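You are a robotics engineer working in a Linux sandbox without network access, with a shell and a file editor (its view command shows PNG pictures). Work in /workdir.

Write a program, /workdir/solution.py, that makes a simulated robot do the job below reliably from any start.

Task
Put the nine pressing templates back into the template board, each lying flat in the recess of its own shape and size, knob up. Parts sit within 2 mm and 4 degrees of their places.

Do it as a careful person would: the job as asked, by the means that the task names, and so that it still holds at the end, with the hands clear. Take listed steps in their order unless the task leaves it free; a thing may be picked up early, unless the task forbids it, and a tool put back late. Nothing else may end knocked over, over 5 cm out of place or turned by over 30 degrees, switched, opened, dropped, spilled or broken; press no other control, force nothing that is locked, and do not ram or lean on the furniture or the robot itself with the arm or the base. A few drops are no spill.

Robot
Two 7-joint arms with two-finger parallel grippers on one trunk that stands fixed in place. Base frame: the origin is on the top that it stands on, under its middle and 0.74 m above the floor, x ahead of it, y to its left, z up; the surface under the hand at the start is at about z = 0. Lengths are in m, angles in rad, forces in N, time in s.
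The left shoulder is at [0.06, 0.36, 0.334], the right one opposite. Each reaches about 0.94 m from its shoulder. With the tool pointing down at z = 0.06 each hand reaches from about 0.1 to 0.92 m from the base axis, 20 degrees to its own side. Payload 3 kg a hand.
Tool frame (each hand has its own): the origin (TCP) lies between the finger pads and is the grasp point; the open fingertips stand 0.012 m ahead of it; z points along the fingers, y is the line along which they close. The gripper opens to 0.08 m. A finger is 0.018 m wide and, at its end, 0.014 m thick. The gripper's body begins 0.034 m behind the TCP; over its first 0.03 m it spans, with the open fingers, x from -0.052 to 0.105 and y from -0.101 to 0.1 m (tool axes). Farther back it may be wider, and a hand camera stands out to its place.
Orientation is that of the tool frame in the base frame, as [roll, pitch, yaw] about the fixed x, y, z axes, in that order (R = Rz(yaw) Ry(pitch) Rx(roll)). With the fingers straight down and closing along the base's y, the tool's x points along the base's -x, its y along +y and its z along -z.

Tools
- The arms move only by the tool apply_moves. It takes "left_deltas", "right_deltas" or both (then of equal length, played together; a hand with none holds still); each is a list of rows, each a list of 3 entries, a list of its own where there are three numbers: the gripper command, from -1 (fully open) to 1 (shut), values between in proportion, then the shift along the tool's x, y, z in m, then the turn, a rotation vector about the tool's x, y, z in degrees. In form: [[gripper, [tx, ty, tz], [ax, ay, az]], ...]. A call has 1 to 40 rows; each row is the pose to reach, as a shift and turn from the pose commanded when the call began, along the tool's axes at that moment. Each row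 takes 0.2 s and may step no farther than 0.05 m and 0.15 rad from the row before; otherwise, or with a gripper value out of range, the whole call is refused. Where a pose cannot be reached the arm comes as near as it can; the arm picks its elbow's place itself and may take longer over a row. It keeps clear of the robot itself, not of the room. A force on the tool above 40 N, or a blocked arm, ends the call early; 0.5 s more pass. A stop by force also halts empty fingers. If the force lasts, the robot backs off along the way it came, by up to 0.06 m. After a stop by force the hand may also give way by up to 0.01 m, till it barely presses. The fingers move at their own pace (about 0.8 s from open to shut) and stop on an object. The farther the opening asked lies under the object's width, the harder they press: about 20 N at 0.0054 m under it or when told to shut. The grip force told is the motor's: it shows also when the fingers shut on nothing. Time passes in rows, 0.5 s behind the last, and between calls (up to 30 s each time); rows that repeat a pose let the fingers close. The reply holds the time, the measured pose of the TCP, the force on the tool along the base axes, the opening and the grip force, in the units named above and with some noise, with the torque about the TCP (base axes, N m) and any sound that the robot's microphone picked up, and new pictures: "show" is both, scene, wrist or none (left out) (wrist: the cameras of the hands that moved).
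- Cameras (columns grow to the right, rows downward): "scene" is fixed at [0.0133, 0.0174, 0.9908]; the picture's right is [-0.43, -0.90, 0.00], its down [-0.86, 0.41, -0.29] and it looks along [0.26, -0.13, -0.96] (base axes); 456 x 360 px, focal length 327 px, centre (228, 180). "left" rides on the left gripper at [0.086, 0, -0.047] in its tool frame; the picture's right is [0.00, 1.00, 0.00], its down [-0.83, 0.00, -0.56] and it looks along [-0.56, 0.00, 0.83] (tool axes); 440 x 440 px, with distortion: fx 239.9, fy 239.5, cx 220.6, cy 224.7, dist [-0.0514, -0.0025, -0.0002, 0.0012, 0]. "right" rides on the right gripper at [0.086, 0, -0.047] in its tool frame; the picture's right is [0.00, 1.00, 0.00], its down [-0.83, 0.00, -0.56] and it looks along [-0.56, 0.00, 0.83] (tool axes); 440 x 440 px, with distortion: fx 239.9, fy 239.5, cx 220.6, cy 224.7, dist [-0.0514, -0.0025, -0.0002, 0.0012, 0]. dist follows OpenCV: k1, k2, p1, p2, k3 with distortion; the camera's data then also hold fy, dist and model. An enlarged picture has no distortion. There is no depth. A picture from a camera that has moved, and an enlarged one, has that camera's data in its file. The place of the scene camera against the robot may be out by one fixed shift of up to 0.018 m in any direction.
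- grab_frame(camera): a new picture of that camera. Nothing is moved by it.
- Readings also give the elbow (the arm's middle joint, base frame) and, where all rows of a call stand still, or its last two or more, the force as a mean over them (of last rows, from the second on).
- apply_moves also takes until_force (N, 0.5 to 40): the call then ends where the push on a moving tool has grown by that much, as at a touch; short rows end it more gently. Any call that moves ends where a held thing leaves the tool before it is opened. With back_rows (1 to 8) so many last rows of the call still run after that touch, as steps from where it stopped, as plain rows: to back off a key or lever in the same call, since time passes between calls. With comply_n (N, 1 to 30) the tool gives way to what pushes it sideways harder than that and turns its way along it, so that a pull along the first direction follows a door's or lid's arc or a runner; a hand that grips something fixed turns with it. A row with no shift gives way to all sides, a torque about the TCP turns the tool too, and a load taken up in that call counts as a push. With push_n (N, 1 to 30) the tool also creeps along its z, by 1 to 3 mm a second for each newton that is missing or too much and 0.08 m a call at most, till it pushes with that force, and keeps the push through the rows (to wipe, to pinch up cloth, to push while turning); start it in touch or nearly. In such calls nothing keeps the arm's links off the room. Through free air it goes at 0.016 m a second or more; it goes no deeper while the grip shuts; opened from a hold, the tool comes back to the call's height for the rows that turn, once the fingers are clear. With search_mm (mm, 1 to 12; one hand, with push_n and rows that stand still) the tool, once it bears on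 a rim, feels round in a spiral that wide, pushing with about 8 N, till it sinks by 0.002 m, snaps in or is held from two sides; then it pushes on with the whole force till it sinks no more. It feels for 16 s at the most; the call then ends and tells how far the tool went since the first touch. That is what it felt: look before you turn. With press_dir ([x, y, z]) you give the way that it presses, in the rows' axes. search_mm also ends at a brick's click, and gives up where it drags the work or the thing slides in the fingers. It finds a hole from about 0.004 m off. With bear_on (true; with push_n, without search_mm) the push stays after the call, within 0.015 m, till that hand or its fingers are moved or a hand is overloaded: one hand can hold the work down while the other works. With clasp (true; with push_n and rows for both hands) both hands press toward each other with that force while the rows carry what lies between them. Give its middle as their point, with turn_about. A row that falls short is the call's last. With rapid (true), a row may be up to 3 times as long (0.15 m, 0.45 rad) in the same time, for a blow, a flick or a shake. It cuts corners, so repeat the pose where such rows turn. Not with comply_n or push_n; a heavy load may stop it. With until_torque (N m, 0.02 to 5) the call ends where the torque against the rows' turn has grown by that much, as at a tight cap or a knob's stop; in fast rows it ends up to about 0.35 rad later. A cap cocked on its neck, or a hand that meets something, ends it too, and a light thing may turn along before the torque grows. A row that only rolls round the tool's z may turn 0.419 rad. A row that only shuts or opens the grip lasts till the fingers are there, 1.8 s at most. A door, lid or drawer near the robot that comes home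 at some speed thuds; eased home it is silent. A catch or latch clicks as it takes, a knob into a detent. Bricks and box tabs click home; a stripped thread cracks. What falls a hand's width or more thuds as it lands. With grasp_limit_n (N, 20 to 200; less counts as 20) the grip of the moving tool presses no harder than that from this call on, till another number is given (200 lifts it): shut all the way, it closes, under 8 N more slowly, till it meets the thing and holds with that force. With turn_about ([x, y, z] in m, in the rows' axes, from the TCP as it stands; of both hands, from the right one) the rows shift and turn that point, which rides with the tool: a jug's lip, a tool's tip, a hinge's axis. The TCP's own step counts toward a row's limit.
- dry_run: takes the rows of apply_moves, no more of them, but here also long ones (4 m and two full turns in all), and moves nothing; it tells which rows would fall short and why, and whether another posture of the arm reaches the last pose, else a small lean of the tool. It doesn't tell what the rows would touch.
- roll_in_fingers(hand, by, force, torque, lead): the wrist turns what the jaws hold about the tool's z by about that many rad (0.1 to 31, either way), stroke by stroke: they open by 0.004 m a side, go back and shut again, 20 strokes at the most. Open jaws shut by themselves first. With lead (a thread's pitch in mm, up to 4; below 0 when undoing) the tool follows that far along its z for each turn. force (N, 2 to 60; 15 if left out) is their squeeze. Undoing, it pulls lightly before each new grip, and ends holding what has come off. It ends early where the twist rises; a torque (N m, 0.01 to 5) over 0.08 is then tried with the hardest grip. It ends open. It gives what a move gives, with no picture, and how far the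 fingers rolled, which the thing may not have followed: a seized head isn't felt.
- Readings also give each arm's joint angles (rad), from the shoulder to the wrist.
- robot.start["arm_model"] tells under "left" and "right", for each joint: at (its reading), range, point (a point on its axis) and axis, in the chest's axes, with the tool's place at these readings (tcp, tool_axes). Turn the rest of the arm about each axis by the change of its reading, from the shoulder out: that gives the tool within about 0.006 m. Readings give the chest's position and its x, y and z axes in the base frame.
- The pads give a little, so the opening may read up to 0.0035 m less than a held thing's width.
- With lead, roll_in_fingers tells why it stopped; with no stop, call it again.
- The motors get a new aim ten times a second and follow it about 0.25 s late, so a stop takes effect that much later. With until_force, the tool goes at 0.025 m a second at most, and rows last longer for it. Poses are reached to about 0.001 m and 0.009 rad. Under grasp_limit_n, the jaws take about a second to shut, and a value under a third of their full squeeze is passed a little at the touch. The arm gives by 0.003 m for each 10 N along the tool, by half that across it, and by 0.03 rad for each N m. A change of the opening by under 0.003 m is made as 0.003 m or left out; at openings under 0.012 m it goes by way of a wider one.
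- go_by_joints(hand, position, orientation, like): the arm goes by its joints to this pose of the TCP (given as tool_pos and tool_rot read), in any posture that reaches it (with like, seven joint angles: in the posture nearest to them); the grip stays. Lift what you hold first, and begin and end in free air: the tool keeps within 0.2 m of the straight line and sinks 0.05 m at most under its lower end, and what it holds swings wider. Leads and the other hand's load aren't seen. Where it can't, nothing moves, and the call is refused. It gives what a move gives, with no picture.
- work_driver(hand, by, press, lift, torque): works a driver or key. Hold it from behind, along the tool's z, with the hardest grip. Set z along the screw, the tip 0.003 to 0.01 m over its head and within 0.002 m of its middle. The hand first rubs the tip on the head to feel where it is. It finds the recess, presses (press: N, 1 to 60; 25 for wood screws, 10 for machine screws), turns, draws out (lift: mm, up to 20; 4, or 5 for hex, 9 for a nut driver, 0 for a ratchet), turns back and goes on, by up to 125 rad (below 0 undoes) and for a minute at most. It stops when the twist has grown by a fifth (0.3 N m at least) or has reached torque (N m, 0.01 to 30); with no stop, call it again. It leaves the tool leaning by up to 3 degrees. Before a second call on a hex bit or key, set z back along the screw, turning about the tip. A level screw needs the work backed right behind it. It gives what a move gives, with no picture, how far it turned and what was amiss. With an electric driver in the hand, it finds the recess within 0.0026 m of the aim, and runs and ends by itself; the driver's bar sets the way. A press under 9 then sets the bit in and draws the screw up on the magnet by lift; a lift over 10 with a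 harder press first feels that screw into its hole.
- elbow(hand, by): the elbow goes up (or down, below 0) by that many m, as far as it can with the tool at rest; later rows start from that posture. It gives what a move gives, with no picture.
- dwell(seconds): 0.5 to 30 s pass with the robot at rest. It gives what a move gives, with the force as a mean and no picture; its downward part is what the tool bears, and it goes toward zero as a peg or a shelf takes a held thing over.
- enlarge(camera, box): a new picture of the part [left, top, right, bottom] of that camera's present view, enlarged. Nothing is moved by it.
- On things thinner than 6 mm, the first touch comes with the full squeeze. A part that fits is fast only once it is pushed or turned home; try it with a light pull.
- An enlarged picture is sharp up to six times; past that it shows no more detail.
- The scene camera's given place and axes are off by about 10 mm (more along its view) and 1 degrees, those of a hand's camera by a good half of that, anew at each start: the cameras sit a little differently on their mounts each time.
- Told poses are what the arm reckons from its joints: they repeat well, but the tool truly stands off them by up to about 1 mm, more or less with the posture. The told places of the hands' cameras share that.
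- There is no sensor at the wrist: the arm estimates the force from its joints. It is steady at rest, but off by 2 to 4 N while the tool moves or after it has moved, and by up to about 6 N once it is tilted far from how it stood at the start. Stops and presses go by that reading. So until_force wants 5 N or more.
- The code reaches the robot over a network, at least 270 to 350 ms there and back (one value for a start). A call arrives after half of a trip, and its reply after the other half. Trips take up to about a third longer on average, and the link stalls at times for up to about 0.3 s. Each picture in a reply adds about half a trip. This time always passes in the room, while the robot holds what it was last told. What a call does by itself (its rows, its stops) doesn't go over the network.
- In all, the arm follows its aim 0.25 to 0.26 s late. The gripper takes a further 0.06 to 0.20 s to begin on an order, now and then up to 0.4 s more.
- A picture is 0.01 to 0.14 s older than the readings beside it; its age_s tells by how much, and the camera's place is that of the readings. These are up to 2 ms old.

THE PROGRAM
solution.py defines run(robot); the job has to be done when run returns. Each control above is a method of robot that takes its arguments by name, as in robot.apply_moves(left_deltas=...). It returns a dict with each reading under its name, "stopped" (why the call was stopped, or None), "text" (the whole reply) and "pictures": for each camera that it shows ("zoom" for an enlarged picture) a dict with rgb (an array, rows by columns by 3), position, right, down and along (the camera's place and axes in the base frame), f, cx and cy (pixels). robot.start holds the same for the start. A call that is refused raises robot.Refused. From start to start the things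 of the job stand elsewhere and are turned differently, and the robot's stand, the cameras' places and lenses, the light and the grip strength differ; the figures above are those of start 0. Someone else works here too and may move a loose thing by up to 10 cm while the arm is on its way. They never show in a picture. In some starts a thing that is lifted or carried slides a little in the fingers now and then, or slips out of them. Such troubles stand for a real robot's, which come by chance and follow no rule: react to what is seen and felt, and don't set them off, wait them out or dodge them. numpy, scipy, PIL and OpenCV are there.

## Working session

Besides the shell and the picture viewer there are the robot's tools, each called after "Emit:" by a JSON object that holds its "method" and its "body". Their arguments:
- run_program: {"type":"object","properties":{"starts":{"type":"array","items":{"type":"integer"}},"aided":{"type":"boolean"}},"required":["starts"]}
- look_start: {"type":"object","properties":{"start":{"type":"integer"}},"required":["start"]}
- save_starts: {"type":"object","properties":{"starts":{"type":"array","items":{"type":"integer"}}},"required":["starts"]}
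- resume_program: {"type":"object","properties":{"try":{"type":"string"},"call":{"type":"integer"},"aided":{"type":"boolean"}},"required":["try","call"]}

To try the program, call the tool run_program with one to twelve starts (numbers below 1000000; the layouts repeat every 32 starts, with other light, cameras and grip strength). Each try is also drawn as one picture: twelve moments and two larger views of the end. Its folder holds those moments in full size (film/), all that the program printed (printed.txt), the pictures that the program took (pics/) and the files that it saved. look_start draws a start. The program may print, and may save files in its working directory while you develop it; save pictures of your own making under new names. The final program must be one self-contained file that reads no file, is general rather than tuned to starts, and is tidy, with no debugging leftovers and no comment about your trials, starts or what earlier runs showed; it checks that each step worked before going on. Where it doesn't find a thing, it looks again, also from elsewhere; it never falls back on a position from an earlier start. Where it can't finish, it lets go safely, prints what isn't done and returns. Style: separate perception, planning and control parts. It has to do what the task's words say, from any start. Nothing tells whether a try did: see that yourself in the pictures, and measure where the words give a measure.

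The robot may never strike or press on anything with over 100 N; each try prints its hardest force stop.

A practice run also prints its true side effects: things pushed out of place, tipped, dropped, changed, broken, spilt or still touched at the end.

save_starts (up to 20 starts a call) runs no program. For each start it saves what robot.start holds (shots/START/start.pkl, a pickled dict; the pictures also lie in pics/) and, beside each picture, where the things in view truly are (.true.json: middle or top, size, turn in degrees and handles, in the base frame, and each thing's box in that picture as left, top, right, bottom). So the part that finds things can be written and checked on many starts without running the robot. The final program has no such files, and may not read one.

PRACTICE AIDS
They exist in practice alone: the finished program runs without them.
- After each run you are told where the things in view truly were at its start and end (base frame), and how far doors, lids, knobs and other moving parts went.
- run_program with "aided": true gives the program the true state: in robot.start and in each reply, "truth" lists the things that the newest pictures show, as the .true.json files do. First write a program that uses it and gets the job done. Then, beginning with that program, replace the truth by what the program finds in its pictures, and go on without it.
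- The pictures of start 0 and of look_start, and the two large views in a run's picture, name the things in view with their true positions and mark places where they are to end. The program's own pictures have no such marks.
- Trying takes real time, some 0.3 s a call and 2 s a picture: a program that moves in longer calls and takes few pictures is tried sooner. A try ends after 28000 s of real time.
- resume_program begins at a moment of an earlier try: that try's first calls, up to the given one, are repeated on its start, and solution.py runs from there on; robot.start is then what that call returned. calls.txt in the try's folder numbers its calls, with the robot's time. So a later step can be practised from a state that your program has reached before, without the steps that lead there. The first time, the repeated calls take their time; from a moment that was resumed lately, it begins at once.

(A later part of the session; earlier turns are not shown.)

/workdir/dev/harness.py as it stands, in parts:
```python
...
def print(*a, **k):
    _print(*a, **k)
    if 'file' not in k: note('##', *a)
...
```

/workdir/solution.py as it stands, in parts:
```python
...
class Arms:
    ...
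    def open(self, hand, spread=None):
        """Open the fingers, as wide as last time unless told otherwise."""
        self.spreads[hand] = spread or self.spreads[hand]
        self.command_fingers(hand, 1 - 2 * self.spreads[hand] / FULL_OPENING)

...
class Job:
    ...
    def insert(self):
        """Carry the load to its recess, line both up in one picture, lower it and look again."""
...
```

Emit:
{"method": "run_program", "body": {"starts": [30018,30051,30085,30120,30154,30189,30223,30258,30292,30327]}}

```text
start 30018: the program ran to its end; ended at 673 s after 400 calls; force stops 0; side effects: none; picture: runs/033_start30018/film.png
truly, at the start (base frame, m): template board middle [0.396, -0.097, 0.01], turned -88.0 degrees; cuff template middle [0.502, -0.395, 0.012], turned -111.0 degrees; placket template middle [0.204, -0.109, 0.012], turned 88.0 degrees; flap template middle [0.159, 0.155, 0.012], turned -101.0 degrees; red collar template middle [0.325, -0.351, 0.012], turned -127.0 degrees; round pocket template middle [0.343, 0.098, 0.012], turned 129.0 degrees; green collar template middle [0.091, -0.101, 0.012], turned -162.0 degrees; small pocket template middle [0.239, -0.287, 0.012], turned 75.0 degrees; medium pocket template middle [0.183, 0.066, 0.012], turned -131.0 degrees; large pocket template middle [0.1, -0.218, 0.012], turned 67.0 degrees; brass punch middle [0.498, -0.5, 0.038], turned -90.0 degrees; black punch middle [0.498, -0.55, 0.038], turned -90.0 degrees; black die middle [0.446, -0.5, 0.024], turned -90.0 degrees; punch block middle [0.472, -0.525, 0.012], turned -90.0 degrees; brass die middle [0.446, -0.55, 0.024], turned -90.0 degrees; template leaflet middle [0.641, -0.115, 0.133], turned -90.0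 degrees
truly, at the end (base frame, m): template board middle [0.396, -0.097, 0.01], turned -88.0 degrees; cuff template middle [0.318, -0.011, 0.026], turned -88.0 degrees; placket template middle [0.323, -0.1, 0.026], turned -88.0 degrees; flap template middle [0.324, -0.187, 0.026], turned -88.0 degrees; red collar template middle [0.392, -0.01, 0.026], turned -87.0 degrees; round pocket template middle [0.396, -0.097, 0.026], turned -88.0 degrees; green collar template middle [0.399, -0.184, 0.026], turned -88.0 degrees; small pocket template middle [0.466, -0.006, 0.026], turned -88.0 degrees; medium pocket template middle [0.47, -0.093, 0.026], turned -88.0 degrees; large pocket template middle [0.475, -0.181, 0.026], turned -88.0 degrees; black punch middle [0.498, -0.55, 0.038], turned -90.0 degrees; brass punch middle [0.498, -0.5, 0.038], turned -90.0 degrees; brass die middle [0.446, -0.55, 0.024], turned -90.0 degrees; black die middle [0.446, -0.5, 0.024], turned -90.0 degrees; punch block middle [0.472, -0.525, 0.012], turned -90.0 degrees; slug pan middle [0.345, -0.614, 0.007], turned -96.0 degrees
medium pocket: in its recess
round pocket: in its recess
flap: in its recess
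cuff: in its recess
green collar: no route was found
green collar: in its recess
red collar: in its recess
placket: it isn't seen where it was
placket: in its recess
small pocket: in its recess
large pocket: in its recess
All templates are in their recesses.

start 30051: the program ran to its end; ended at 521 s after 315 calls; force stops 0; side effects: none; picture: runs/033_start30051/film.png
truly, at the start (base frame, m): template board middle [0.406, -0.2, 0.01], turned -87.0 degrees; cuff template middle [0.568, -0.436, 0.012], turned 31.0 degrees; placket template middle [0.223, -0.351, 0.012], turned 42.0 degrees; flap template middle [0.233, -0.078, 0.012], turned -93.0 degrees; red collar template middle [0.185, -0.167, 0.012], turned -153.0 degrees; round pocket template middle [0.464, 0.066, 0.012], turned -179.0 degrees; green collar template middle [0.253, 0.02, 0.012], turned 160.0 degrees; small pocket template middle [0.325, -0.413, 0.012], turned -19.0 degrees; medium pocket template middle [0.12, -0.038, 0.012], turned -2.0 degrees; large pocket template middle [0.221, -0.261, 0.012], turned -106.0 degrees; template leaflet middle [0.641, -0.165, 0.133], turned -90.0 degrees; brass punch middle [0.498, -0.55, 0.038], turned -90.0 degrees; black die middle [0.446, -0.55, 0.024], turned -90.0 degrees; black punch middle [0.498, -0.6, 0.038], turned -90.0 degrees; brass die middle [0.446, -0.6, 0.024], turned -90.0 degrees; punch block middle [0.472, -0.575, 0.012], turned -90.0 degrees
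truly, at the end (base frame, m): template board middle [0.406, -0.2, 0.01], turned -87.0 degrees; cuff template middle [0.327, -0.116, 0.026], turned -87.0 degrees; placket template middle [0.332, -0.205, 0.026], turned -87.0 degrees; flap template middle [0.335, -0.292, 0.026], turned -87.0 degrees; red collar template middle [0.401, -0.114, 0.026], turned -87.0 degrees; round pocket template middle [0.406, -0.2, 0.026], turned -87.0 degrees; green collar template middle [0.408, -0.287, 0.026], turned -87.0 degrees; small pocket template middle [0.475, -0.109, 0.026], turned -87.0 degrees; medium pocket template middle [0.479, -0.197, 0.026], turned -87.0 degrees; large pocket template middle [0.484, -0.285, 0.026], turned -87.0 degrees; brass punch middle [0.498, -0.55, 0.038], turned -90.0 degrees; black punch middle [0.498, -0.6, 0.038], turned -90.0 degrees; black die middle [0.446, -0.55, 0.024], turned -90.0 degrees; brass die middle [0.446, -0.6, 0.024], turned -90.0 degrees; punch block middle [0.472, -0.575, 0.012], turned -90.0 degrees
round pocket: in its recess
green collar: in its recess
flap: in its recess
medium pocket: in its recess
small pocket: in its recess
cuff: in its recess
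red collar: in its recess
placket: in its recess
large pocket: in its recess
All templates are in their recesses.

start 30085: the program ran to its end; ended at 566 s after 336 calls; force stops 0; side effects: none; picture: runs/033_start30085/film.png
truly, at the start (base frame, m): template board middle [0.35, -0.098, 0.01], turned -87.0 degrees; cuff template middle [0.365, -0.297, 0.012], turned -20.0 degrees; placket template middle [0.149, -0.22, 0.012], turned 88.0 degrees; flap template middle [0.16, -0.017, 0.012], turned -172.0 degrees; red collar template middle [0.074, -0.099, 0.012], turned -41.0 degrees; round pocket template middle [0.514, 0.137, 0.012], turned 179.0 degrees; green collar template middle [0.15, 0.06, 0.012], turned -160.0 degrees; small pocket template middle [0.44, -0.377, 0.012], turned -146.0 degrees; medium pocket template middle [0.175, 0.156, 0.012], turned 29.0 degrees; large pocket template middle [0.204, -0.352, 0.012], turned -11.0 degrees; template leaflet middle [0.594, -0.129, 0.133], turned -90.0 degrees; brass punch middle [0.448, -0.5, 0.038], turned -90.0 degrees; black punch middle [0.448, -0.55, 0.038], turned -90.0 degrees; black die middle [0.396, -0.5, 0.024], turned -90.0 degrees; punch block middle [0.422, -0.525, 0.012], turned -90.0 degrees; brass die middle [0.396, -0.55, 0.024], turned -90.0 degrees
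truly, at the end (base frame, m): template board middle [0.35, -0.098, 0.01], turned -87.0 degrees; cuff template middle [0.271, -0.015, 0.026], turned -87.0 degrees; placket template middle [0.276, -0.102, 0.026], turned -86.0 degrees; flap template middle [0.28, -0.19, 0.026], turned -87.0 degrees; red collar template middle [0.345, -0.011, 0.026], turned -87.0 degrees; round pocket template middle [0.349, -0.097, 0.026], turned -87.0 degrees; green collar template middle [0.353, -0.185, 0.026], turned -87.0 degrees; small pocket template middle [0.419, -0.006, 0.026], turned -86.0 degrees; medium pocket template middle [0.424, -0.095, 0.026], turned -87.0 degrees; large pocket template middle [0.429, -0.181, 0.026], turned -87.0 degrees; black punch middle [0.448, -0.55, 0.038], turned -90.0 degrees; brass punch middle [0.448, -0.5, 0.038], turned -90.0 degrees; brass die middle [0.396, -0.55, 0.024], turned -90.0 degrees; cone stand leaflet middle [0.586, 0.46, 0.133], turned -90.0 degrees; black die middle [0.396, -0.5, 0.024], turned -90.0 degrees; punch block middle [0.422, -0.525, 0.012], turned -90.0 degrees
green collar: in its recess
medium pocket: in its recess
cuff: in its recess
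small pocket: in its recess
round pocket: in its recess
flap: in its recess
red collar: no route was found
red collar: in its recess
placket: in its recess
large pocket: in its recess
All templates are in their recesses.

start 30120: the program ran to its end; ended at 619 s after 379 calls; force stops 0; side effects: none; picture: runs/033_start30120/film.png
truly, at the start (base frame, m): template board middle [0.4, -0.315, 0.01], turned -90.0 degrees; cuff template middle [0.443, -0.519, 0.012], turned -13.0 degrees; placket template middle [0.24, -0.035, 0.012], turned -180.0 degrees; flap template middle [0.297, -0.1, 0.012], turned -148.0 degrees; red collar template middle [0.165, -0.257, 0.012], turned 174.0 degrees; round pocket template middle [0.472, -0.097, 0.012], turned -28.0 degrees; green collar template middle [0.383, -0.109, 0.012], turned -81.0 degrees; small pocket template middle [0.15, -0.527, 0.012], turned 107.0 degrees; medium pocket template middle [0.144, -0.089, 0.012], turned 167.0 degrees; large pocket template middle [0.217, -0.406, 0.012], turned 105.0 degrees; cone cup middle [0.462, 0.027, 0.007], turned -90.0 degrees; template leaflet middle [0.641, -0.31, 0.133], turned -89.0 degrees; cone cup middle [0.462, 0.115, 0.007], turned -90.0 degrees; felt pad middle [0.353, 0.041, 0.021], turned -90.0 degrees; cone stand leaflet middle [0.636, 0.26, 0.133], turned -90.0 degrees; felt pad middle [0.353, 0.109, 0.021], turned -90.0 degrees
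truly, at the end (base frame, m): template board middle [0.4, -0.315, 0.01], turned -90.0 degrees; cuff template middle [0.326, -0.227, 0.026], turned -90.0 degrees; placket template middle [0.325, -0.316, 0.026], turned -90.0 degrees; flap template middle [0.326, -0.402, 0.026], turned -90.0 degrees; red collar template middle [0.4, -0.228, 0.026], turned -90.0 degrees; round pocket template middle [0.4, -0.315, 0.026], turned -90.0 degrees; green collar template middle [0.399, -0.403, 0.026], turned -89.0 degrees; small pocket template middle [0.475, -0.227, 0.026], turned -90.0 degrees; medium pocket template middle [0.474, -0.315, 0.026], turned -90.0 degrees; large pocket template middle [0.473, -0.402, 0.026], turned -90.0 degrees; brass punch middle [0.498, -0.7, 0.038], turned -90.0 degrees; black die middle [0.446, -0.7, 0.024], turned -90.0 degrees
green collar: in its recess
round pocket: in its recess
cuff: the fingers didn't close on it
cuff: it isn't seen where it was
cuff: in its recess
flap: in its recess
small pocket: in its recess
large pocket: in its recess
medium pocket: in its recess
placket: in its recess
red collar: in its recess
All templates are in their recesses.

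start 30154: the program ran to its end; ended at 517 s after 309 calls; force stops 0; side effects: none; picture: runs/033_start30154/film.png
truly, at the start (base frame, m): template board middle [0.401, -0.099, 0.01], turned -89.0 degrees; cuff template middle [0.483, -0.32, 0.012], turned 75.0 degrees; placket template middle [0.194, -0.132, 0.012], turned 88.0 degrees; flap template middle [0.128, -0.055, 0.012], turned 84.0 degrees; red collar template middle [0.309, -0.346, 0.012], turned 12.0 degrees; round pocket template middle [0.366, 0.1, 0.012], turned -133.0 degrees; green collar template middle [0.116, 0.045, 0.012], turned 23.0 degrees; small pocket template middle [0.398, -0.347, 0.012], turned -7.0 degrees; medium pocket template middle [0.226, 0.006, 0.012], turned 49.0 degrees; large pocket template middle [0.197, -0.237, 0.012], turned -89.0 degrees; template leaflet middle [0.638, -0.111, 0.133], turned -88.0 degrees; brass punch middle [0.498, -0.5, 0.038], turned -90.0 degrees; black punch middle [0.498, -0.55, 0.038], turned -90.0 degrees; black die middle [0.446, -0.5, 0.024], turned -90.0 degrees; brass die middle [0.446, -0.55, 0.024], turned -90.0 degrees; punch block middle [0.472, -0.525, 0.012], turned -90.0 degrees
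truly, at the end (base frame, m): template board middle [0.401, -0.099, 0.01], turned -89.0 degrees; cuff template middle [0.325, -0.013, 0.026], turned -88.0 degrees; placket template middle [0.328, -0.102, 0.026], turned -89.0 degrees; flap template middle [0.329, -0.189, 0.026], turned -89.0 degrees; red collar template middle [0.398, -0.012, 0.026], turned -89.0 degrees; round pocket template middle [0.401, -0.099, 0.026], turned -89.0 degrees; green collar template middle [0.402, -0.186, 0.026], turned -89.0 degrees; small pocket template middle [0.473, -0.01, 0.026], turned -89.0 degrees; medium pocket template middle [0.475, -0.097, 0.026], turned -89.0 degrees; large pocket template middle [0.477, -0.185, 0.026], turned -89.0 degrees; black punch middle [0.498, -0.55, 0.038], turned -90.0 degrees; brass punch middle [0.498, -0.5, 0.038], turned -90.0 degrees; brass die middle [0.446, -0.55, 0.024], turned -90.0 degrees; black die middle [0.446, -0.5, 0.024], turned -90.0 degrees; punch block middle [0.472, -0.525, 0.012], turned -90.0 degrees; slug pan middle [0.345, -0.614, 0.007], turned -96.0 degrees
medium pocket: in its recess
round pocket: in its recess
cuff: in its recess
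small pocket: in its recess
green collar: in its recess
placket: in its recess
red collar: in its recess
flap: in its recess
large pocket: in its recess
All templates are in their recesses.

start 30189: the program ran to its end; ended at 658 s after 374 calls; force stops 0; side effects: none; picture: runs/033_start30189/film.png
truly, at the start (base frame, m): template board middle [0.377, -0.097, 0.01], turned -97.0 degrees; cuff template middle [0.413, -0.326, 0.012], turned -50.0 degrees; placket template middle [0.105, 0.093, 0.012], turned -101.0 degrees; flap template middle [0.16, -0.212, 0.012], turned -11.0 degrees; red collar template middle [0.265, -0.31, 0.012], turned -169.0 degrees; round pocket template middle [0.395, 0.134, 0.012], turned -160.0 degrees; green collar template middle [0.28, 0.105, 0.012], turned -92.0 degrees; small pocket template middle [0.336, -0.38, 0.012], turned 11.0 degrees; medium pocket template middle [0.194, -0.116, 0.012], turned -26.0 degrees; large pocket template middle [0.057, -0.223, 0.012], turned -33.0 degrees; template leaflet middle [0.641, -0.115, 0.133], turned -90.0 degrees; brass punch middle [0.498, -0.5, 0.038], turned -90.0 degrees; black punch middle [0.498, -0.55, 0.038], turned -90.0 degrees; black die middle [0.446, -0.5, 0.024], turned -90.0 degrees; cone cup middle [0.462, 0.227, 0.007], turned -90.0 degrees; punch block middle [0.472, -0.525, 0.012], turned -90.0 degrees
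truly, at the end (base frame, m): template board middle [0.377, -0.097, 0.01], turned -97.0 degrees; cuff template middle [0.316, 0.0, 0.026], turned -97.0 degrees; placket template middle [0.304, -0.088, 0.026], turned -97.0 degrees; flap template middle [0.291, -0.174, 0.026], turned -97.0 degrees; red collar template middle [0.387, -0.011, 0.026], turned -97.0 degrees; round pocket template middle [0.378, -0.096, 0.026], turned -97.0 degrees; green collar template middle [0.366, -0.182, 0.026], turned -97.0 degrees; small pocket template middle [0.463, -0.019, 0.026], turned -97.0 degrees; medium pocket template middle [0.451, -0.106, 0.026], turned -97.0 degrees; large pocket template middle [0.44, -0.193, 0.026], turned -97.0 degrees; black punch middle [0.498, -0.55, 0.038], turned -90.0 degrees; brass punch middle [0.498, -0.5, 0.038], turned -90.0 degrees; brass die middle [0.446, -0.55, 0.024], turned -90.0 degrees; black die middle [0.446, -0.5, 0.024], turned -90.0 degrees; punch block middle [0.472, -0.525, 0.012], turned -90.0 degrees; slug pan middle [0.345, -0.614, 0.007], turned -96.0 degrees
cuff: the move was stopped: stopped (right hand): the held thing left the tool; the commanded pose is now the measured one
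cuff: it has left the fingers
cuff: the fingers are empty
cuff: it has left the fingers
cuff: in its recess
round pocket: in its recess
green collar: in its recess
placket: in its recess
small pocket: in its recess
medium pocket: in its recess
red collar: in its recess
flap: in its recess
large pocket: in its recess
All templates are in their recesses.

start 30223: the program ran to its end; ended at 519 s after 317 calls; force stops 0; side effects: none; picture: runs/033_start30223/film.png
truly, at the start (base frame, m): template board middle [0.41, -0.144, 0.01], turned -90.0 degrees; cuff template middle [0.462, -0.364, 0.012], turned 54.0 degrees; placket template middle [0.213, -0.145, 0.012], turned -155.0 degrees; flap template middle [0.206, 0.171, 0.012], turned -27.0 degrees; red collar template middle [0.249, -0.366, 0.012], turned -103.0 degrees; round pocket template middle [0.476, 0.066, 0.012], turned 18.0 degrees; green collar template middle [0.208, 0.021, 0.012], turned 80.0 degrees; small pocket template middle [0.073, -0.182, 0.012], turned -166.0 degrees; medium pocket template middle [0.371, 0.111, 0.012], turned -31.0 degrees; large pocket template middle [0.349, -0.362, 0.012], turned 86.0 degrees; template leaflet middle [0.641, -0.115, 0.133], turned -90.0 degrees; brass punch middle [0.498, -0.5, 0.038], turned -90.0 degrees; black punch middle [0.498, -0.55, 0.038], turned -90.0 degrees; black die middle [0.446, -0.5, 0.024], turned -90.0 degrees; brass die middle [0.446, -0.55, 0.024], turned -90.0 degrees; punch block middle [0.472, -0.525, 0.012], turned -90.0 degrees
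truly, at the end (base frame, m): template board middle [0.41, -0.144, 0.01], turned -90.0 degrees; cuff template middle [0.335, -0.056, 0.026], turned -89.0 degrees; placket template middle [0.336, -0.145, 0.026], turned -89.0 degrees; flap template middle [0.336, -0.232, 0.026], turned -89.0 degrees; red collar template middle [0.409, -0.057, 0.026], turned -90.0 degrees; round pocket template middle [0.41, -0.144, 0.026], turned -90.0 degrees; green collar template middle [0.41, -0.23, 0.026], turned -90.0 degrees; small pocket template middle [0.484, -0.054, 0.026], turned -90.0 degrees; medium pocket template middle [0.484, -0.142, 0.026], turned -90.0 degrees; large pocket template middle [0.485, -0.231, 0.026], turned -90.0 degrees; black punch middle [0.498, -0.55, 0.038], turned -90.0 degrees; brass punch middle [0.498, -0.5, 0.038], turned -90.0 degrees; brass die middle [0.446, -0.55, 0.024], turned -90.0 degrees; black die middle [0.446, -0.5, 0.024], turned -90.0 degrees; punch block middle [0.472, -0.525, 0.012], turned -90.0 degrees; slug pan middle [0.345, -0.614, 0.007], turned -96.0 degrees
green collar: in its recess
cuff: in its recess
medium pocket: in its recess
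flap: in its recess
round pocket: in its recess
placket: in its recess
large pocket: in its recess
small pocket: no route was found
small pocket: in its recess
red collar: in its recess
All templates are in their recesses.

start 30258: the program ran to its end; ended at 549 s after 327 calls; force stops 0; side effects: none; picture: runs/033_start30258/film.png
truly, at the start (base frame, m): template board middle [0.4, -0.161, 0.01], turned -87.0 degrees; cuff template middle [0.191, -0.297, 0.012], turned 82.0 degrees; placket template middle [0.116, -0.104, 0.012], turned 107.0 degrees; flap template middle [0.223, -0.007, 0.012], turned -114.0 degrees; red collar template middle [0.356, -0.422, 0.012], turned 147.0 degrees; round pocket template middle [0.204, 0.179, 0.012], turned 122.0 degrees; green collar template middle [0.377, 0.129, 0.012], turned 47.0 degrees; small pocket template middle [0.439, -0.366, 0.012], turned 7.0 degrees; medium pocket template middle [0.172, 0.094, 0.012], turned 11.0 degrees; large pocket template middle [0.167, -0.209, 0.012], turned 105.0 degrees; brass punch middle [0.498, -0.5, 0.038], turned -90.0 degrees; black punch middle [0.498, -0.55, 0.038], turned -90.0 degrees; template leaflet middle [0.641, -0.115, 0.133], turned -90.0 degrees; black die middle [0.446, -0.5, 0.024], turned -90.0 degrees; punch block middle [0.472, -0.525, 0.012], turned -90.0 degrees; brass die middle [0.446, -0.55, 0.024], turned -90.0 degrees
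truly, at the end (base frame, m): template board middle [0.4, -0.161, 0.01], turned -87.0 degrees; cuff template middle [0.322, -0.077, 0.026], turned -87.0 degrees; placket template middle [0.326, -0.165, 0.026], turned -87.0 degrees; flap template middle [0.329, -0.252, 0.026], turned -87.0 degrees; red collar template middle [0.395, -0.074, 0.026], turned -87.0 degrees; round pocket template middle [0.4, -0.161, 0.026], turned -87.0 degrees; green collar template middle [0.403, -0.248, 0.026], turned -87.0 degrees; small pocket template middle [0.47, -0.069, 0.026], turned -87.0 degrees; medium pocket template middle [0.474, -0.158, 0.026], turned -88.0 degrees; large pocket template middle [0.478, -0.246, 0.026], turned -87.0 degrees; black punch middle [0.498, -0.55, 0.038], turned -90.0 degrees; brass punch middle [0.498, -0.5, 0.038], turned -90.0 degrees; brass die middle [0.446, -0.55, 0.024], turned -90.0 degrees; black die middle [0.446, -0.5, 0.024], turned -90.0 degrees; punch block middle [0.472, -0.525, 0.012], turned -90.0 degrees; slug pan middle [0.345, -0.614, 0.007], turned -96.0 degrees
round pocket: in its recess
medium pocket: in its recess
green collar: it doesn't lie where it was seen before
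green collar: in its recess
small pocket: in its recess
flap: in its recess
red collar: in its recess
placket: in its recess
large pocket: in its recess
cuff: the move was stopped: stopped in row 7 (right hand): the held thing left the tool; the commanded pose is now the measured one
cuff: it has left the fingers
cuff: in its recess
All templates are in their recesses.

start 30292: the program ran to its end; ended at 537 s after 331 calls; force stops 0; side effects: none; picture: runs/033_start30292/film.png
truly, at the start (base frame, m): template board middle [0.399, -0.123, 0.01], turned -88.0 degrees; cuff template middle [0.543, -0.394, 0.012], turned -4.0 degrees; placket template middle [0.151, -0.06, 0.012], turned 68.0 degrees; flap template middle [0.26, 0.067, 0.012], turned -95.0 degrees; red collar template middle [0.192, -0.207, 0.012], turned -100.0 degrees; round pocket template middle [0.495, 0.075, 0.012], turned 2.0 degrees; green collar template middle [0.367, 0.112, 0.012], turned -166.0 degrees; small pocket template middle [0.442, -0.358, 0.012], turned 5.0 degrees; medium pocket template middle [0.208, 0.158, 0.012], turned 167.0 degrees; large pocket template middle [0.176, -0.318, 0.012], turned 175.0 degrees; cone cup middle [0.462, 0.227, 0.007], turned -90.0 degrees; cone cup middle [0.462, 0.315, 0.007], turned -90.0 degrees; cone stand leaflet middle [0.636, 0.46, 0.133], turned -90.0 degrees; felt pad middle [0.353, 0.241, 0.021], turned -90.0 degrees; template leaflet middle [0.64, -0.103, 0.133], turned -92.0 degrees; felt pad middle [0.353, 0.309, 0.021], turned -90.0 degrees
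truly, at the end (base frame, m): template board middle [0.399, -0.123, 0.01], turned -88.0 degrees; cuff template middle [0.322, -0.038, 0.026], turned -88.0 degrees; placket template middle [0.325, -0.127, 0.026], turned -88.0 degrees; flap template middle [0.328, -0.213, 0.026], turned -88.0 degrees; red collar template middle [0.394, -0.037, 0.026], turned -87.0 degrees; round pocket template middle [0.399, -0.123, 0.026], turned -88.0 degrees; green collar template middle [0.401, -0.21, 0.026], turned -88.0 degrees; small pocket template middle [0.47, -0.033, 0.026], turned -87.0 degrees; medium pocket template middle [0.473, -0.12, 0.026], turned -88.0 degrees; large pocket template middle [0.477, -0.209, 0.026], turned -88.0 degrees; black punch middle [0.498, -0.55, 0.038], turned -90.0 degrees; brass punch middle [0.498, -0.5, 0.038], turned -90.0 degrees; brass die middle [0.446, -0.55, 0.024], turned -90.0 degrees; black die middle [0.446, -0.5, 0.024], turned -90.0 degrees; punch block middle [0.472, -0.525, 0.012], turned -90.0 degrees; slug pan middle [0.345, -0.614, 0.007], turned -96.0 degrees
green collar: in its recess
medium pocket: in its recess
small pocket: in its recess
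flap: in its recess
placket: the fingers are empty
placket: it has left the fingers
placket: in its recess
round pocket: in its recess
cuff: in its recess
red collar: in its recess
large pocket: in its recess
All templates are in their recesses.

start 30327: the program ran to its end; ended at 631 s after 370 calls; force stops 0; side effects: none; picture: runs/033_start30327/film.png
truly, at the start (base frame, m): template board middle [0.392, -0.244, 0.01], turned -89.0 degrees; cuff template middle [0.475, -0.497, 0.012], turned 83.0 degrees; placket template middle [0.358, -0.004, 0.012], turned -52.0 degrees; flap template middle [0.172, 0.039, 0.012], turned 149.0 degrees; red collar template middle [0.303, -0.471, 0.012], turned 103.0 degrees; round pocket template middle [0.498, 0.032, 0.012], turned 106.0 degrees; green collar template middle [0.231, -0.185, 0.012], turned 84.0 degrees; small pocket template middle [0.222, -0.351, 0.012], turned -20.0 degrees; medium pocket template middle [0.074, -0.176, 0.012], turned -150.0 degrees; large pocket template middle [0.224, -0.473, 0.012], turned -107.0 degrees; cone cup middle [0.462, 0.127, 0.007], turned -90.0 degrees; template leaflet middle [0.638, -0.233, 0.133], turned -91.0 degrees; black die middle [0.446, -0.6, 0.024], turned -90.0 degrees; felt pad middle [0.353, 0.141, 0.021], turned -90.0 degrees; brass punch middle [0.498, -0.6, 0.038], turned -90.0 degrees; cone holder middle [0.295, 0.141, 0.031], turned -90.0 degrees
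truly, at the end (base frame, m): template board middle [0.392, -0.244, 0.01], turned -89.0 degrees; cuff template middle [0.316, -0.156, 0.026], turned -89.0 degrees; placket template middle [0.318, -0.246, 0.026], turned -89.0 degrees; flap template middle [0.318, -0.333, 0.026], turned -90.0 degrees; red collar template middle [0.39, -0.157, 0.026], turned -89.0 degrees; round pocket template middle [0.392, -0.244, 0.026], turned -89.0 degrees; green collar template middle [0.392, -0.331, 0.026], turned -89.0 degrees; small pocket template middle [0.465, -0.154, 0.026], turned -89.0 degrees; medium pocket template middle [0.465, -0.242, 0.026], turned -89.0 degrees; large pocket template middle [0.467, -0.33, 0.026], turned -89.0 degrees; brass punch middle [0.498, -0.6, 0.038], turned -90.0 degrees; black die middle [0.446, -0.6, 0.024], turned -90.0 degrees; black punch middle [0.498, -0.65, 0.038], turned -90.0 degrees; brass die middle [0.446, -0.65, 0.024], turned -90.0 degrees; punch block middle [0.472, -0.625, 0.012], turned -90.0 degrees
round pocket: in its recess
cuff: in its recess
red collar: it doesn't lie where it was seen before
red collar: in its recess
large pocket: in its recess
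placket: in its recess
green collar: in its recess
flap: in its recess
medium pocket: no route was found
medium pocket: in its recess
small pocket: in its recess
All templates are in their recesses.
```

```bash
cd /workdir; grep -n "seat" solution.py | head -12; sed -n '/^TEMPLATES/,/^)/p;/^TEMPLATES/,/^]/p' solution.py | head -40
cat > /tmp/meas.py <<'E'
import sys; sys.path.insert(0,'/workdir'); sys.dont_write_bytecode=True
import numpy as np, solution as S
order=["cuff","placket","flap","red collar","round pocket","green collar","small pocket","medium pocket","large pocket"]
D={
30018:[(.396,-.097,-88),(.318,-.011,-88),(.323,-.1,-88),(.324,-.187,-88),(.392,-.01,-87),(.396,-.097,-88),(.399,-.184,-88),(.466,-.006,-88),(.47,-.093,-88),(.475,-.181,-88)],
30051:[(.406,-.2,-87),(.327,-.116,-87),(.332,-.205,-87),(.335,-.292,-87),(.401,-.114,-87),(.406,-.2,-87),(.408,-.287,-87),(.475,-.109,-87),(.479,-.197,-87),(.484,-.285,-87)],
30085:[(.35,-.098,-87),(.271,-.015,-87),(.276,-.102,-86),(.28,-.19,-87),(.345,-.011,-87),(.349,-.097,-87),(.353,-.185,-87),(.419,-.006,-86),(.424,-.095,-87),(.429,-.181,-87)],
30120:[(.4,-.315,-90),(.326,-.227,-90),(.325,-.316,-90),(.326,-.402,-90),(.4,-.228,-90),(.4,-.315,-90),(.399,-.403,-89),(.475,-.227,-90),(.474,-.315,-90),(.473,-.402,-90)],
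30154:[(.401,-.099,-89),(.325,-.013,-88),(.328,-.102,-89),(.329,-.189,-89),(.398,-.012,-89),(.401,-.099,-89),(.402,-.186,-89),(.473,-.01,-89),(.475,-.097,-89),(.477,-.185,-89)],
30189:[(.377,-.097,-97),(.316,0,-97),(.304,-.088,-97),(.291,-.174,-97),(.387,-.011,-97),(.378,-.096,-97),(.366,-.182,-97),(.463,-.019,-97),(.451,-.106,-97),(.44,-.193,-97)],
30223:[(.41,-.144,-90),(.335,-.056,-89),(.336,-.145,-89),(.336,-.232,-89),(.409,-.057,-90),(.41,-.144,-90),(.41,-.23,-90),(.484,-.054,-90),(.484,-.142,-90),(.485,-.231,-90)],
30258:[(.4,-.161,-87),(.322,-.077,-87),(.326,-.165,-87),(.329,-.252,-87),(.395,-.074,-87),(.4,-.161,-87),(.403,-.248,-87),(.47,-.069,-87),(.474,-.158,-88),(.478,-.246,-87)],
30292:[(.399,-.123,-88),(.322,-.038,-88),(.325,-.127,-88),(.328,-.213,-88),(.394,-.037,-87),(.399,-.123,-88),(.401,-.21,-88),(.47,-.033,-87),(.473,-.12,-88),(.477,-.209,-88)],
30327:[(.392,-.244,-89),(.316,-.156,-89),(.318,-.246,-89),(.318,-.333,-90),(.39,-.157,-89),(.392,-.244,-89),(.392,-.331,-89),(.465,-.154,-89),(.465,-.242,-89),(.467,-.33,-89)],
}
T={t.name:t for t in S.TEMPLATES}
seat=np.array([T[n].seat[:2,3] for n in order]); print(np.round(seat*1000,1))
loc=[]
for s,v in D.items():
    v=np.array(v); b=v[0]; best=None
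    for d in np.linspace(-.5,.5,21):   # the board's turn is told to a whole degree only
        a=np.radians(b[2]+d); R=np.array([[np.cos(a),-np.sin(a)],[np.sin(a),np.cos(a)]])
        l=(v[1:,:2]-b[:2])@R; e=np.linalg.norm(l-seat,axis=1)
        if best is None or (e**2).sum()<best[0]: best=((e**2).sum(),e,l)
    loc.append(best[2]); print(s,'mm',np.round(best[1]*1000,1),'max turn',np.abs(v[1:,2]-b[2]).max())
print(np.round(np.mean(loc,0)*1000,1))
E
python3 /tmp/meas.py
```

```text
151:    seat: np.ndarray      # its pose in the board's frame, whose origin is the middle of the top
163:    seat = flat_pose(0.088 * column, 0.074 * row, -RECESS_DEPTH, 0.0)
164:    return Template(name, np.array(outline_mm) / 1000, seat, np.array(tint, float))
466:        walls, normals = zip(*(border_samples(template.outline + template.seat[:2, 3], 0.0025)
483:        knobs = [moved(pose @ template.seat, KNOB_POINTS) for template in self.filled]
624:        recess = template.outline + template.seat[:2, 3]
722:        floors = [moved(board @ other.seat, other.plate_corners()) for other in recesses]
780:def hides_rim(model, view, seat):
782:    ring = moved(seat, at_height(model.points + 0.002 * model.normals, RECESS_DEPTH))
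786:    return np.mean(hidden & view.shows(pixels, model.covered(view, seat))) > 0.05
789:def fit_seated(template, views, board):
791:    seat, model = board @ template.seat, TemplateModel(template, sunk=True)
TEMPLATES = [
TEMPLATES = [
    define_template("small pocket", -1, 1, (0.10, 0.70),
    define_template("small pocket", -1, 1, (0.10, 0.70),
                    [(-20, 22), (-20, -12.2), (0, -22), (20, -12.2), (20, 22)]),
                    [(-20, 22), (-20, -12.2), (0, -22), (20, -12.2), (20, 22)]),
    define_template("medium pocket", 0, 1, (-0.17, -0.45),
    define_template("medium pocket", 0, 1, (-0.17, -0.45),
                    [(-23.5, 25.5), (-23.5, -14.1), (0, -25.5), (23.5, -14.1), (23.5, 25.5)]),
                    [(-23.5, 25.5), (-23.5, -14.1), (0, -25.5), (23.5, -14.1), (23.5, 25.5)]),
    define_template("large pocket", 1, 1, (0.27, 0.02),
    define_template("large pocket", 1, 1, (0.27, 0.02),
                    [(-27, 29), (-27, -16), (0, -29), (27, -16), (27, 29)]),
                    [(-27, 29), (-27, -16), (0, -29), (27, -16), (27, 29)]),
    define_template("red collar", -1, 0, (0.52, 0.32),
    define_template("red collar", -1, 0, (0.52, 0.32),
                    [(-33, 19), (-33, 3), (-12, -13), (35, -21), (22, 19)]),
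                    [(-33, 19), (-33, 3), (-12, -13), (35, -21), (22, 19)]),
    define_template("round pocket", 0, 0, (-0.42, -0.27),
    define_template("round pocket", 0, 0, (-0.42, -0.27),
                    [(-26, 26), (-26, -11), (-22, -21), (-12, -26), (12, -26), (22, -21),
                    [(-26, 26), (-26, -11), (-22, -21), (-12, -26), (12, -26), (22, -21),
                     (26, -11), (26, 26)]),
                     (26, -11), (26, 26)]),
    define_template("green collar", 1, 0, (-0.29, 0.18),
    define_template("green collar", 1, 0, (-0.29, 0.18),
                    [(-22, 19), (-35, -21), (12, -13), (33, 3), (33, 19)]),
                    [(-22, 19), (-35, -21), (12, -13), (33, 3), (33, 19)]),
    define_template("cuff", -1, -1, (0.0, 0.0),
    define_template("cuff", -1, -1, (0.0, 0.0),
                    [(-36, 16), (-36, -8), (-28, -16), (28, -16), (36, -8), (36, 16)]),
                    [(-36, 16), (-36, -8), (-28, -16), (28, -16), (36, -8), (36, 16)]),
    define_template("placket", 0, -1, (0.33, 0.50),
    define_template("placket", 0, -1, (0.33, 0.50),
                    [(-36, 12), (-36, -12), (26, -12), (37, 0), (26, 12)]),
                    [(-36, 12), (-36, -12), (26, -12), (37, 0), (26, 12)]),
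    define_template("flap", 1, -1, (0.15, -0.29),
    define_template("flap", 1, -1, (0.15, -0.29),
                    [(-32, 16), (-32, -5), (0, -18), (32, -5), (32, 16)]),
                    [(-32, 16), (-32, -5), (0, -18), (32, -5), (32, 16)]),
[[-88. -74.]
 [  0. -74.]
 [ 88. -74.]
 [-88.   0.]
 [  0.   0.]
 [ 88.   0.]
 [-88.  74.]
 [  0.  74.]
 [ 88.  74.]]
30018 mm [1.2 0.9 1.9 1.  0.  1.1 0.3 1.  1.7] max turn 1.0
30051 mm [1.  1.5 1.4 2.1 0.  2.3 0.9 1.  0.6] max turn 0.0
30085 mm [1.  0.1 0.8 0.9 1.4 1.9 0.3 0.9 1. ] max turn 1.0
30120 mm [0.3 1.6 0.8 1.  0.  0.8 0.8 0.2 1.4] max turn 1.0
30154 mm [0.2 1.5 0.3 1.3 0.  1.5 0.8 0.2 0.2] max turn 1.0
30189 mm [1.1 0.7 1.5 1.8 1.4 2.3 1.3 0.8 1.2] max turn 0.0
30223 mm [0.7 0.4 1.  1.  0.  2.1 1.6 1.4 0.4] max turn 1.0
30258 mm [0.6 0.6 1.1 1.4 0.  1.3 0.7 0.4 0.5] max turn 1.0
30292 mm [0.3 1.2 0.8 2.6 0.  1.6 0.8 0.2 1.1] max turn 1.0
30327 mm [1.3 0.9 1.3 1.2 0.  1.6 1.  1.3 0.9] max turn 1.0
[[-88.1 -74.2]
 [  0.8 -73.9]
 [ 87.7 -74.8]
 [-86.8  -0.8]
 [ -0.2  -0. ]
 [ 86.9  -1. ]
 [-88.2  74.2]
 [ -0.3  73.9]
 [ 87.7  74.3]]
```

View /workdir/runs/033_start30189/film.png

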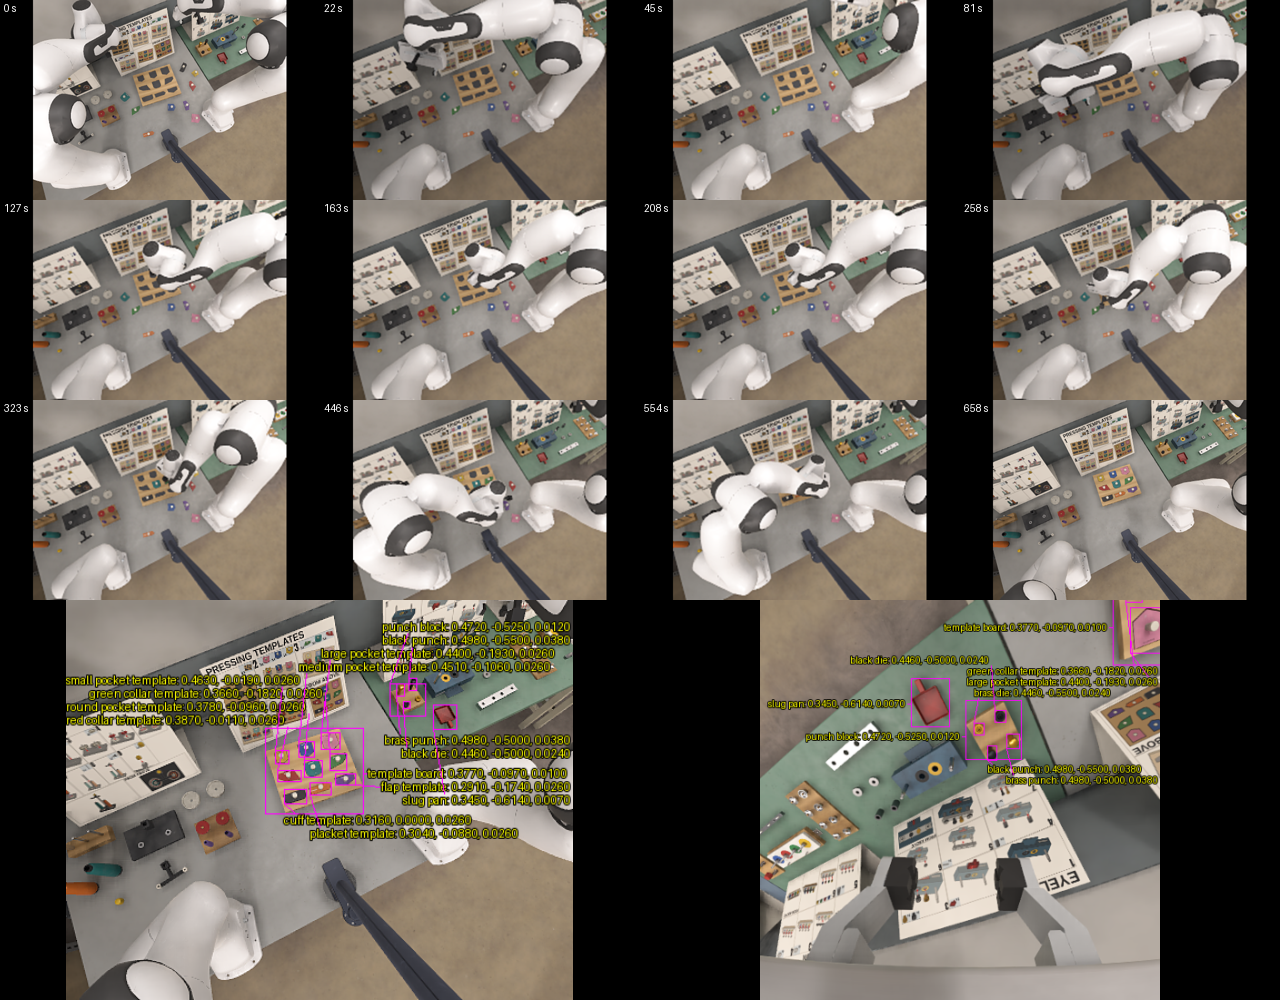

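```bash
cd /workdir; sed -i 's|^seat=np.array(\[T\[n\].seat\[:2,3\] for n in order\])|seat=np.array([T[n].seat[:2,3]+(T[n].outline.min(0)+T[n].outline.max(0))/2 for n in order])|' /tmp/meas.py; python3 /tmp/meas.py; grep -n -i -E "clearance|RECESS_|PLAY|GAP" solution.py | head; ls shots | head -3; python3 - <<'E'
import json,glob
f=sorted(glob.glob('/workdir/shots/*/pics/*scene*.true.json'))[0]
print(f); print(json.dumps(json.load(open(f)))[:1500])
E
```

```text
[[-88.  -74. ]
 [  0.5 -74. ]
 [ 88.  -75. ]
 [-87.   -1. ]
 [  0.    0. ]
 [ 87.   -1. ]
 [-88.   74. ]
 [  0.   74. ]
 [ 88.   74. ]]
30018 mm [1.2 1.1 1.3 0.7 0.  0.4 0.3 0.9 1.6] max turn 1.0
30051 mm [0.9 1.  0.6 0.9 0.  1.2 0.8 1.1 0.7] max turn 0.0
30085 mm [0.9 0.5 0.2 0.7 1.4 0.7 0.2 1.  0.9] max turn 1.0
30120 mm [0.2 1.2 1.4 0.8 0.  1.  0.9 0.1 1.4] max turn 1.0
30154 mm [0.2 1.2 0.8 0.2 0.  0.2 0.9 0.1 0.2] max turn 1.0
30189 mm [1.1 0.4 0.7 0.5 1.4 1.7 1.3 0.8 1.2] max turn 0.0
30223 mm [0.7 0.1 0.7 0.8 0.  1.  1.6 1.4 0.4] max turn 1.0
30258 mm [0.6 0.2 0.3 0.1 0.  0.1 0.7 0.4 0.5] max turn 1.0
30292 mm [0.3 0.7 1.  1.2 0.  0.3 0.8 0.2 1.1] max turn 1.0
30327 mm [1.3 0.3 0.4 0.4 0.  0.4 0.9 1.3 0.9] max turn 1.0
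[[-88.1 -74.1]
 [  0.7 -73.9]
 [ 87.6 -74.9]
 [-86.8  -0.7]
 [ -0.2  -0. ]
 [ 86.9  -1.1]
 [-88.2  74.3]
 [ -0.2  73.9]
 [ 87.7  74.2]]
6:  planning    kinematics, clearances, grasps and routes
140:RECESS_DEPTH = 0.0045
142:RECESS_WALL = np.array([(0.0015, 0.0), (0.00062, 0.0009), (0.00062, 0.0045)])
163:    seat = flat_pose(0.088 * column, 0.074 * row, -RECESS_DEPTH, 0.0)
476:        innermost = np.argmin(RECESS_WALL[:, 0] + slope[:, None] * RECESS_WALL[:, 1], 1)
477:        level = RECESS_WALL[np.where(self.dark, 0, innermost)]
730:    knob, guess = KnobModel(model), levelled(guess, BOARD_HEIGHT - RECESS_DEPTH / 3)
748:        levels, bias = (BOARD_HEIGHT, BOARD_HEIGHT - RECESS_DEPTH), 0.03
776:SEAT_PLAY = np.array([0.001, 0.001, 0.0007, 0.005, 0.005, 0.02])
782:    ring = moved(seat, at_height(model.points + 0.002 * model.normals, RECESS_DEPTH))
0
1
10
/workdir/shots/0/pics/000_scene.true.json
{"time_s": 0.0, "things": [{"name": "template board", "centre": [0.4, -0.115, 0.01], "size": [0.272, 0.23, 0.019], "yaw": -90.0, "tilt": 0, "foot_top_z": [0.0, 0.019], "box": [163, 100, 267, 192]}, {"name": "cuff template", "centre": [0.354, -0.315, 0.012], "size": [0.072, 0.032, 0.024], "yaw": -165.0, "tilt": 0, "foot_top_z": [0.0, 0.024], "box": [266, 125, 286, 144]}, {"name": "placket template", "centre": [0.245, -0.125, 0.012], "size": [0.073, 0.024, 0.024], "yaw": 82.0, "tilt": 0, "foot_top_z": [0.0, 0.024], "box": [226, 179, 248, 191]}, {"name": "flap template", "centre": [0.206, -0.008, 0.012], "size": [0.064, 0.034, 0.024], "yaw": -30.0, "tilt": 0, "foot_top_z": [0.0, 0.024], "box": [201, 201, 213, 222]}, {"name": "red collar template", "centre": [0.258, -0.39, 0.012], "size": [0.068, 0.04, 0.024], "yaw": 43.0, "tilt": 0, "foot_top_z": [0.0, 0.024], "box": [300, 142, 317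, 160]}, {"name": "round pocket template", "centre": [0.102, 0.039, 0.012], "size": [0.052, 0.052, 0.024], "yaw": 98.0, "tilt": 0, "foot_top_z": [0.0, 0.024], "box": [197, 239, 218, 260]}, {"name": "green collar template", "centre": [0.197, 0.103, 0.012], "size": [0.068, 0.04, 0.024], "yaw": 108.0, "tilt": 0, "foot_top_z": [0.0, 0.024], "box": [168, 217, 185, 241]}, {"name": "small pocket template", "centre": [0.167, -0.143, 0.012], "size": [0.04, 0.044, 0.024], "yaw": -160.0, "tilt": 0, "foot_top_z": [0.0, 0.024], "box": [245, 196, 261, 213]}, {"name": "medium pocket template", "centre": [0.556, 0.099
```

```bash
cd /workdir; for p in "it has left the fingers" "didn't close on it" "above its seat" "no route\|no room" "seen where it was\|where it was seen" "All templates are in"; do echo "$p: $(cat runs/03[23]_start*/printed.txt | grep -c "$p") times in $(grep -l "$p" runs/03[23]_start*/printed.txt | wc -l) tries"; done; cmp solution.py runs/033_start30327/solution.py && echo "solution.py is the tested file"
```

```text
it has left the fingers: 11 times in 6 tries
didn't close on it: 3 times in 3 tries
above its seat: 1 times in 1 tries
no route\|no room: 6 times in 6 tries
seen where it was\|where it was seen: 9 times in 9 tries
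All templates are in: 22 times in 22 tries
solution.py is the tested file
```

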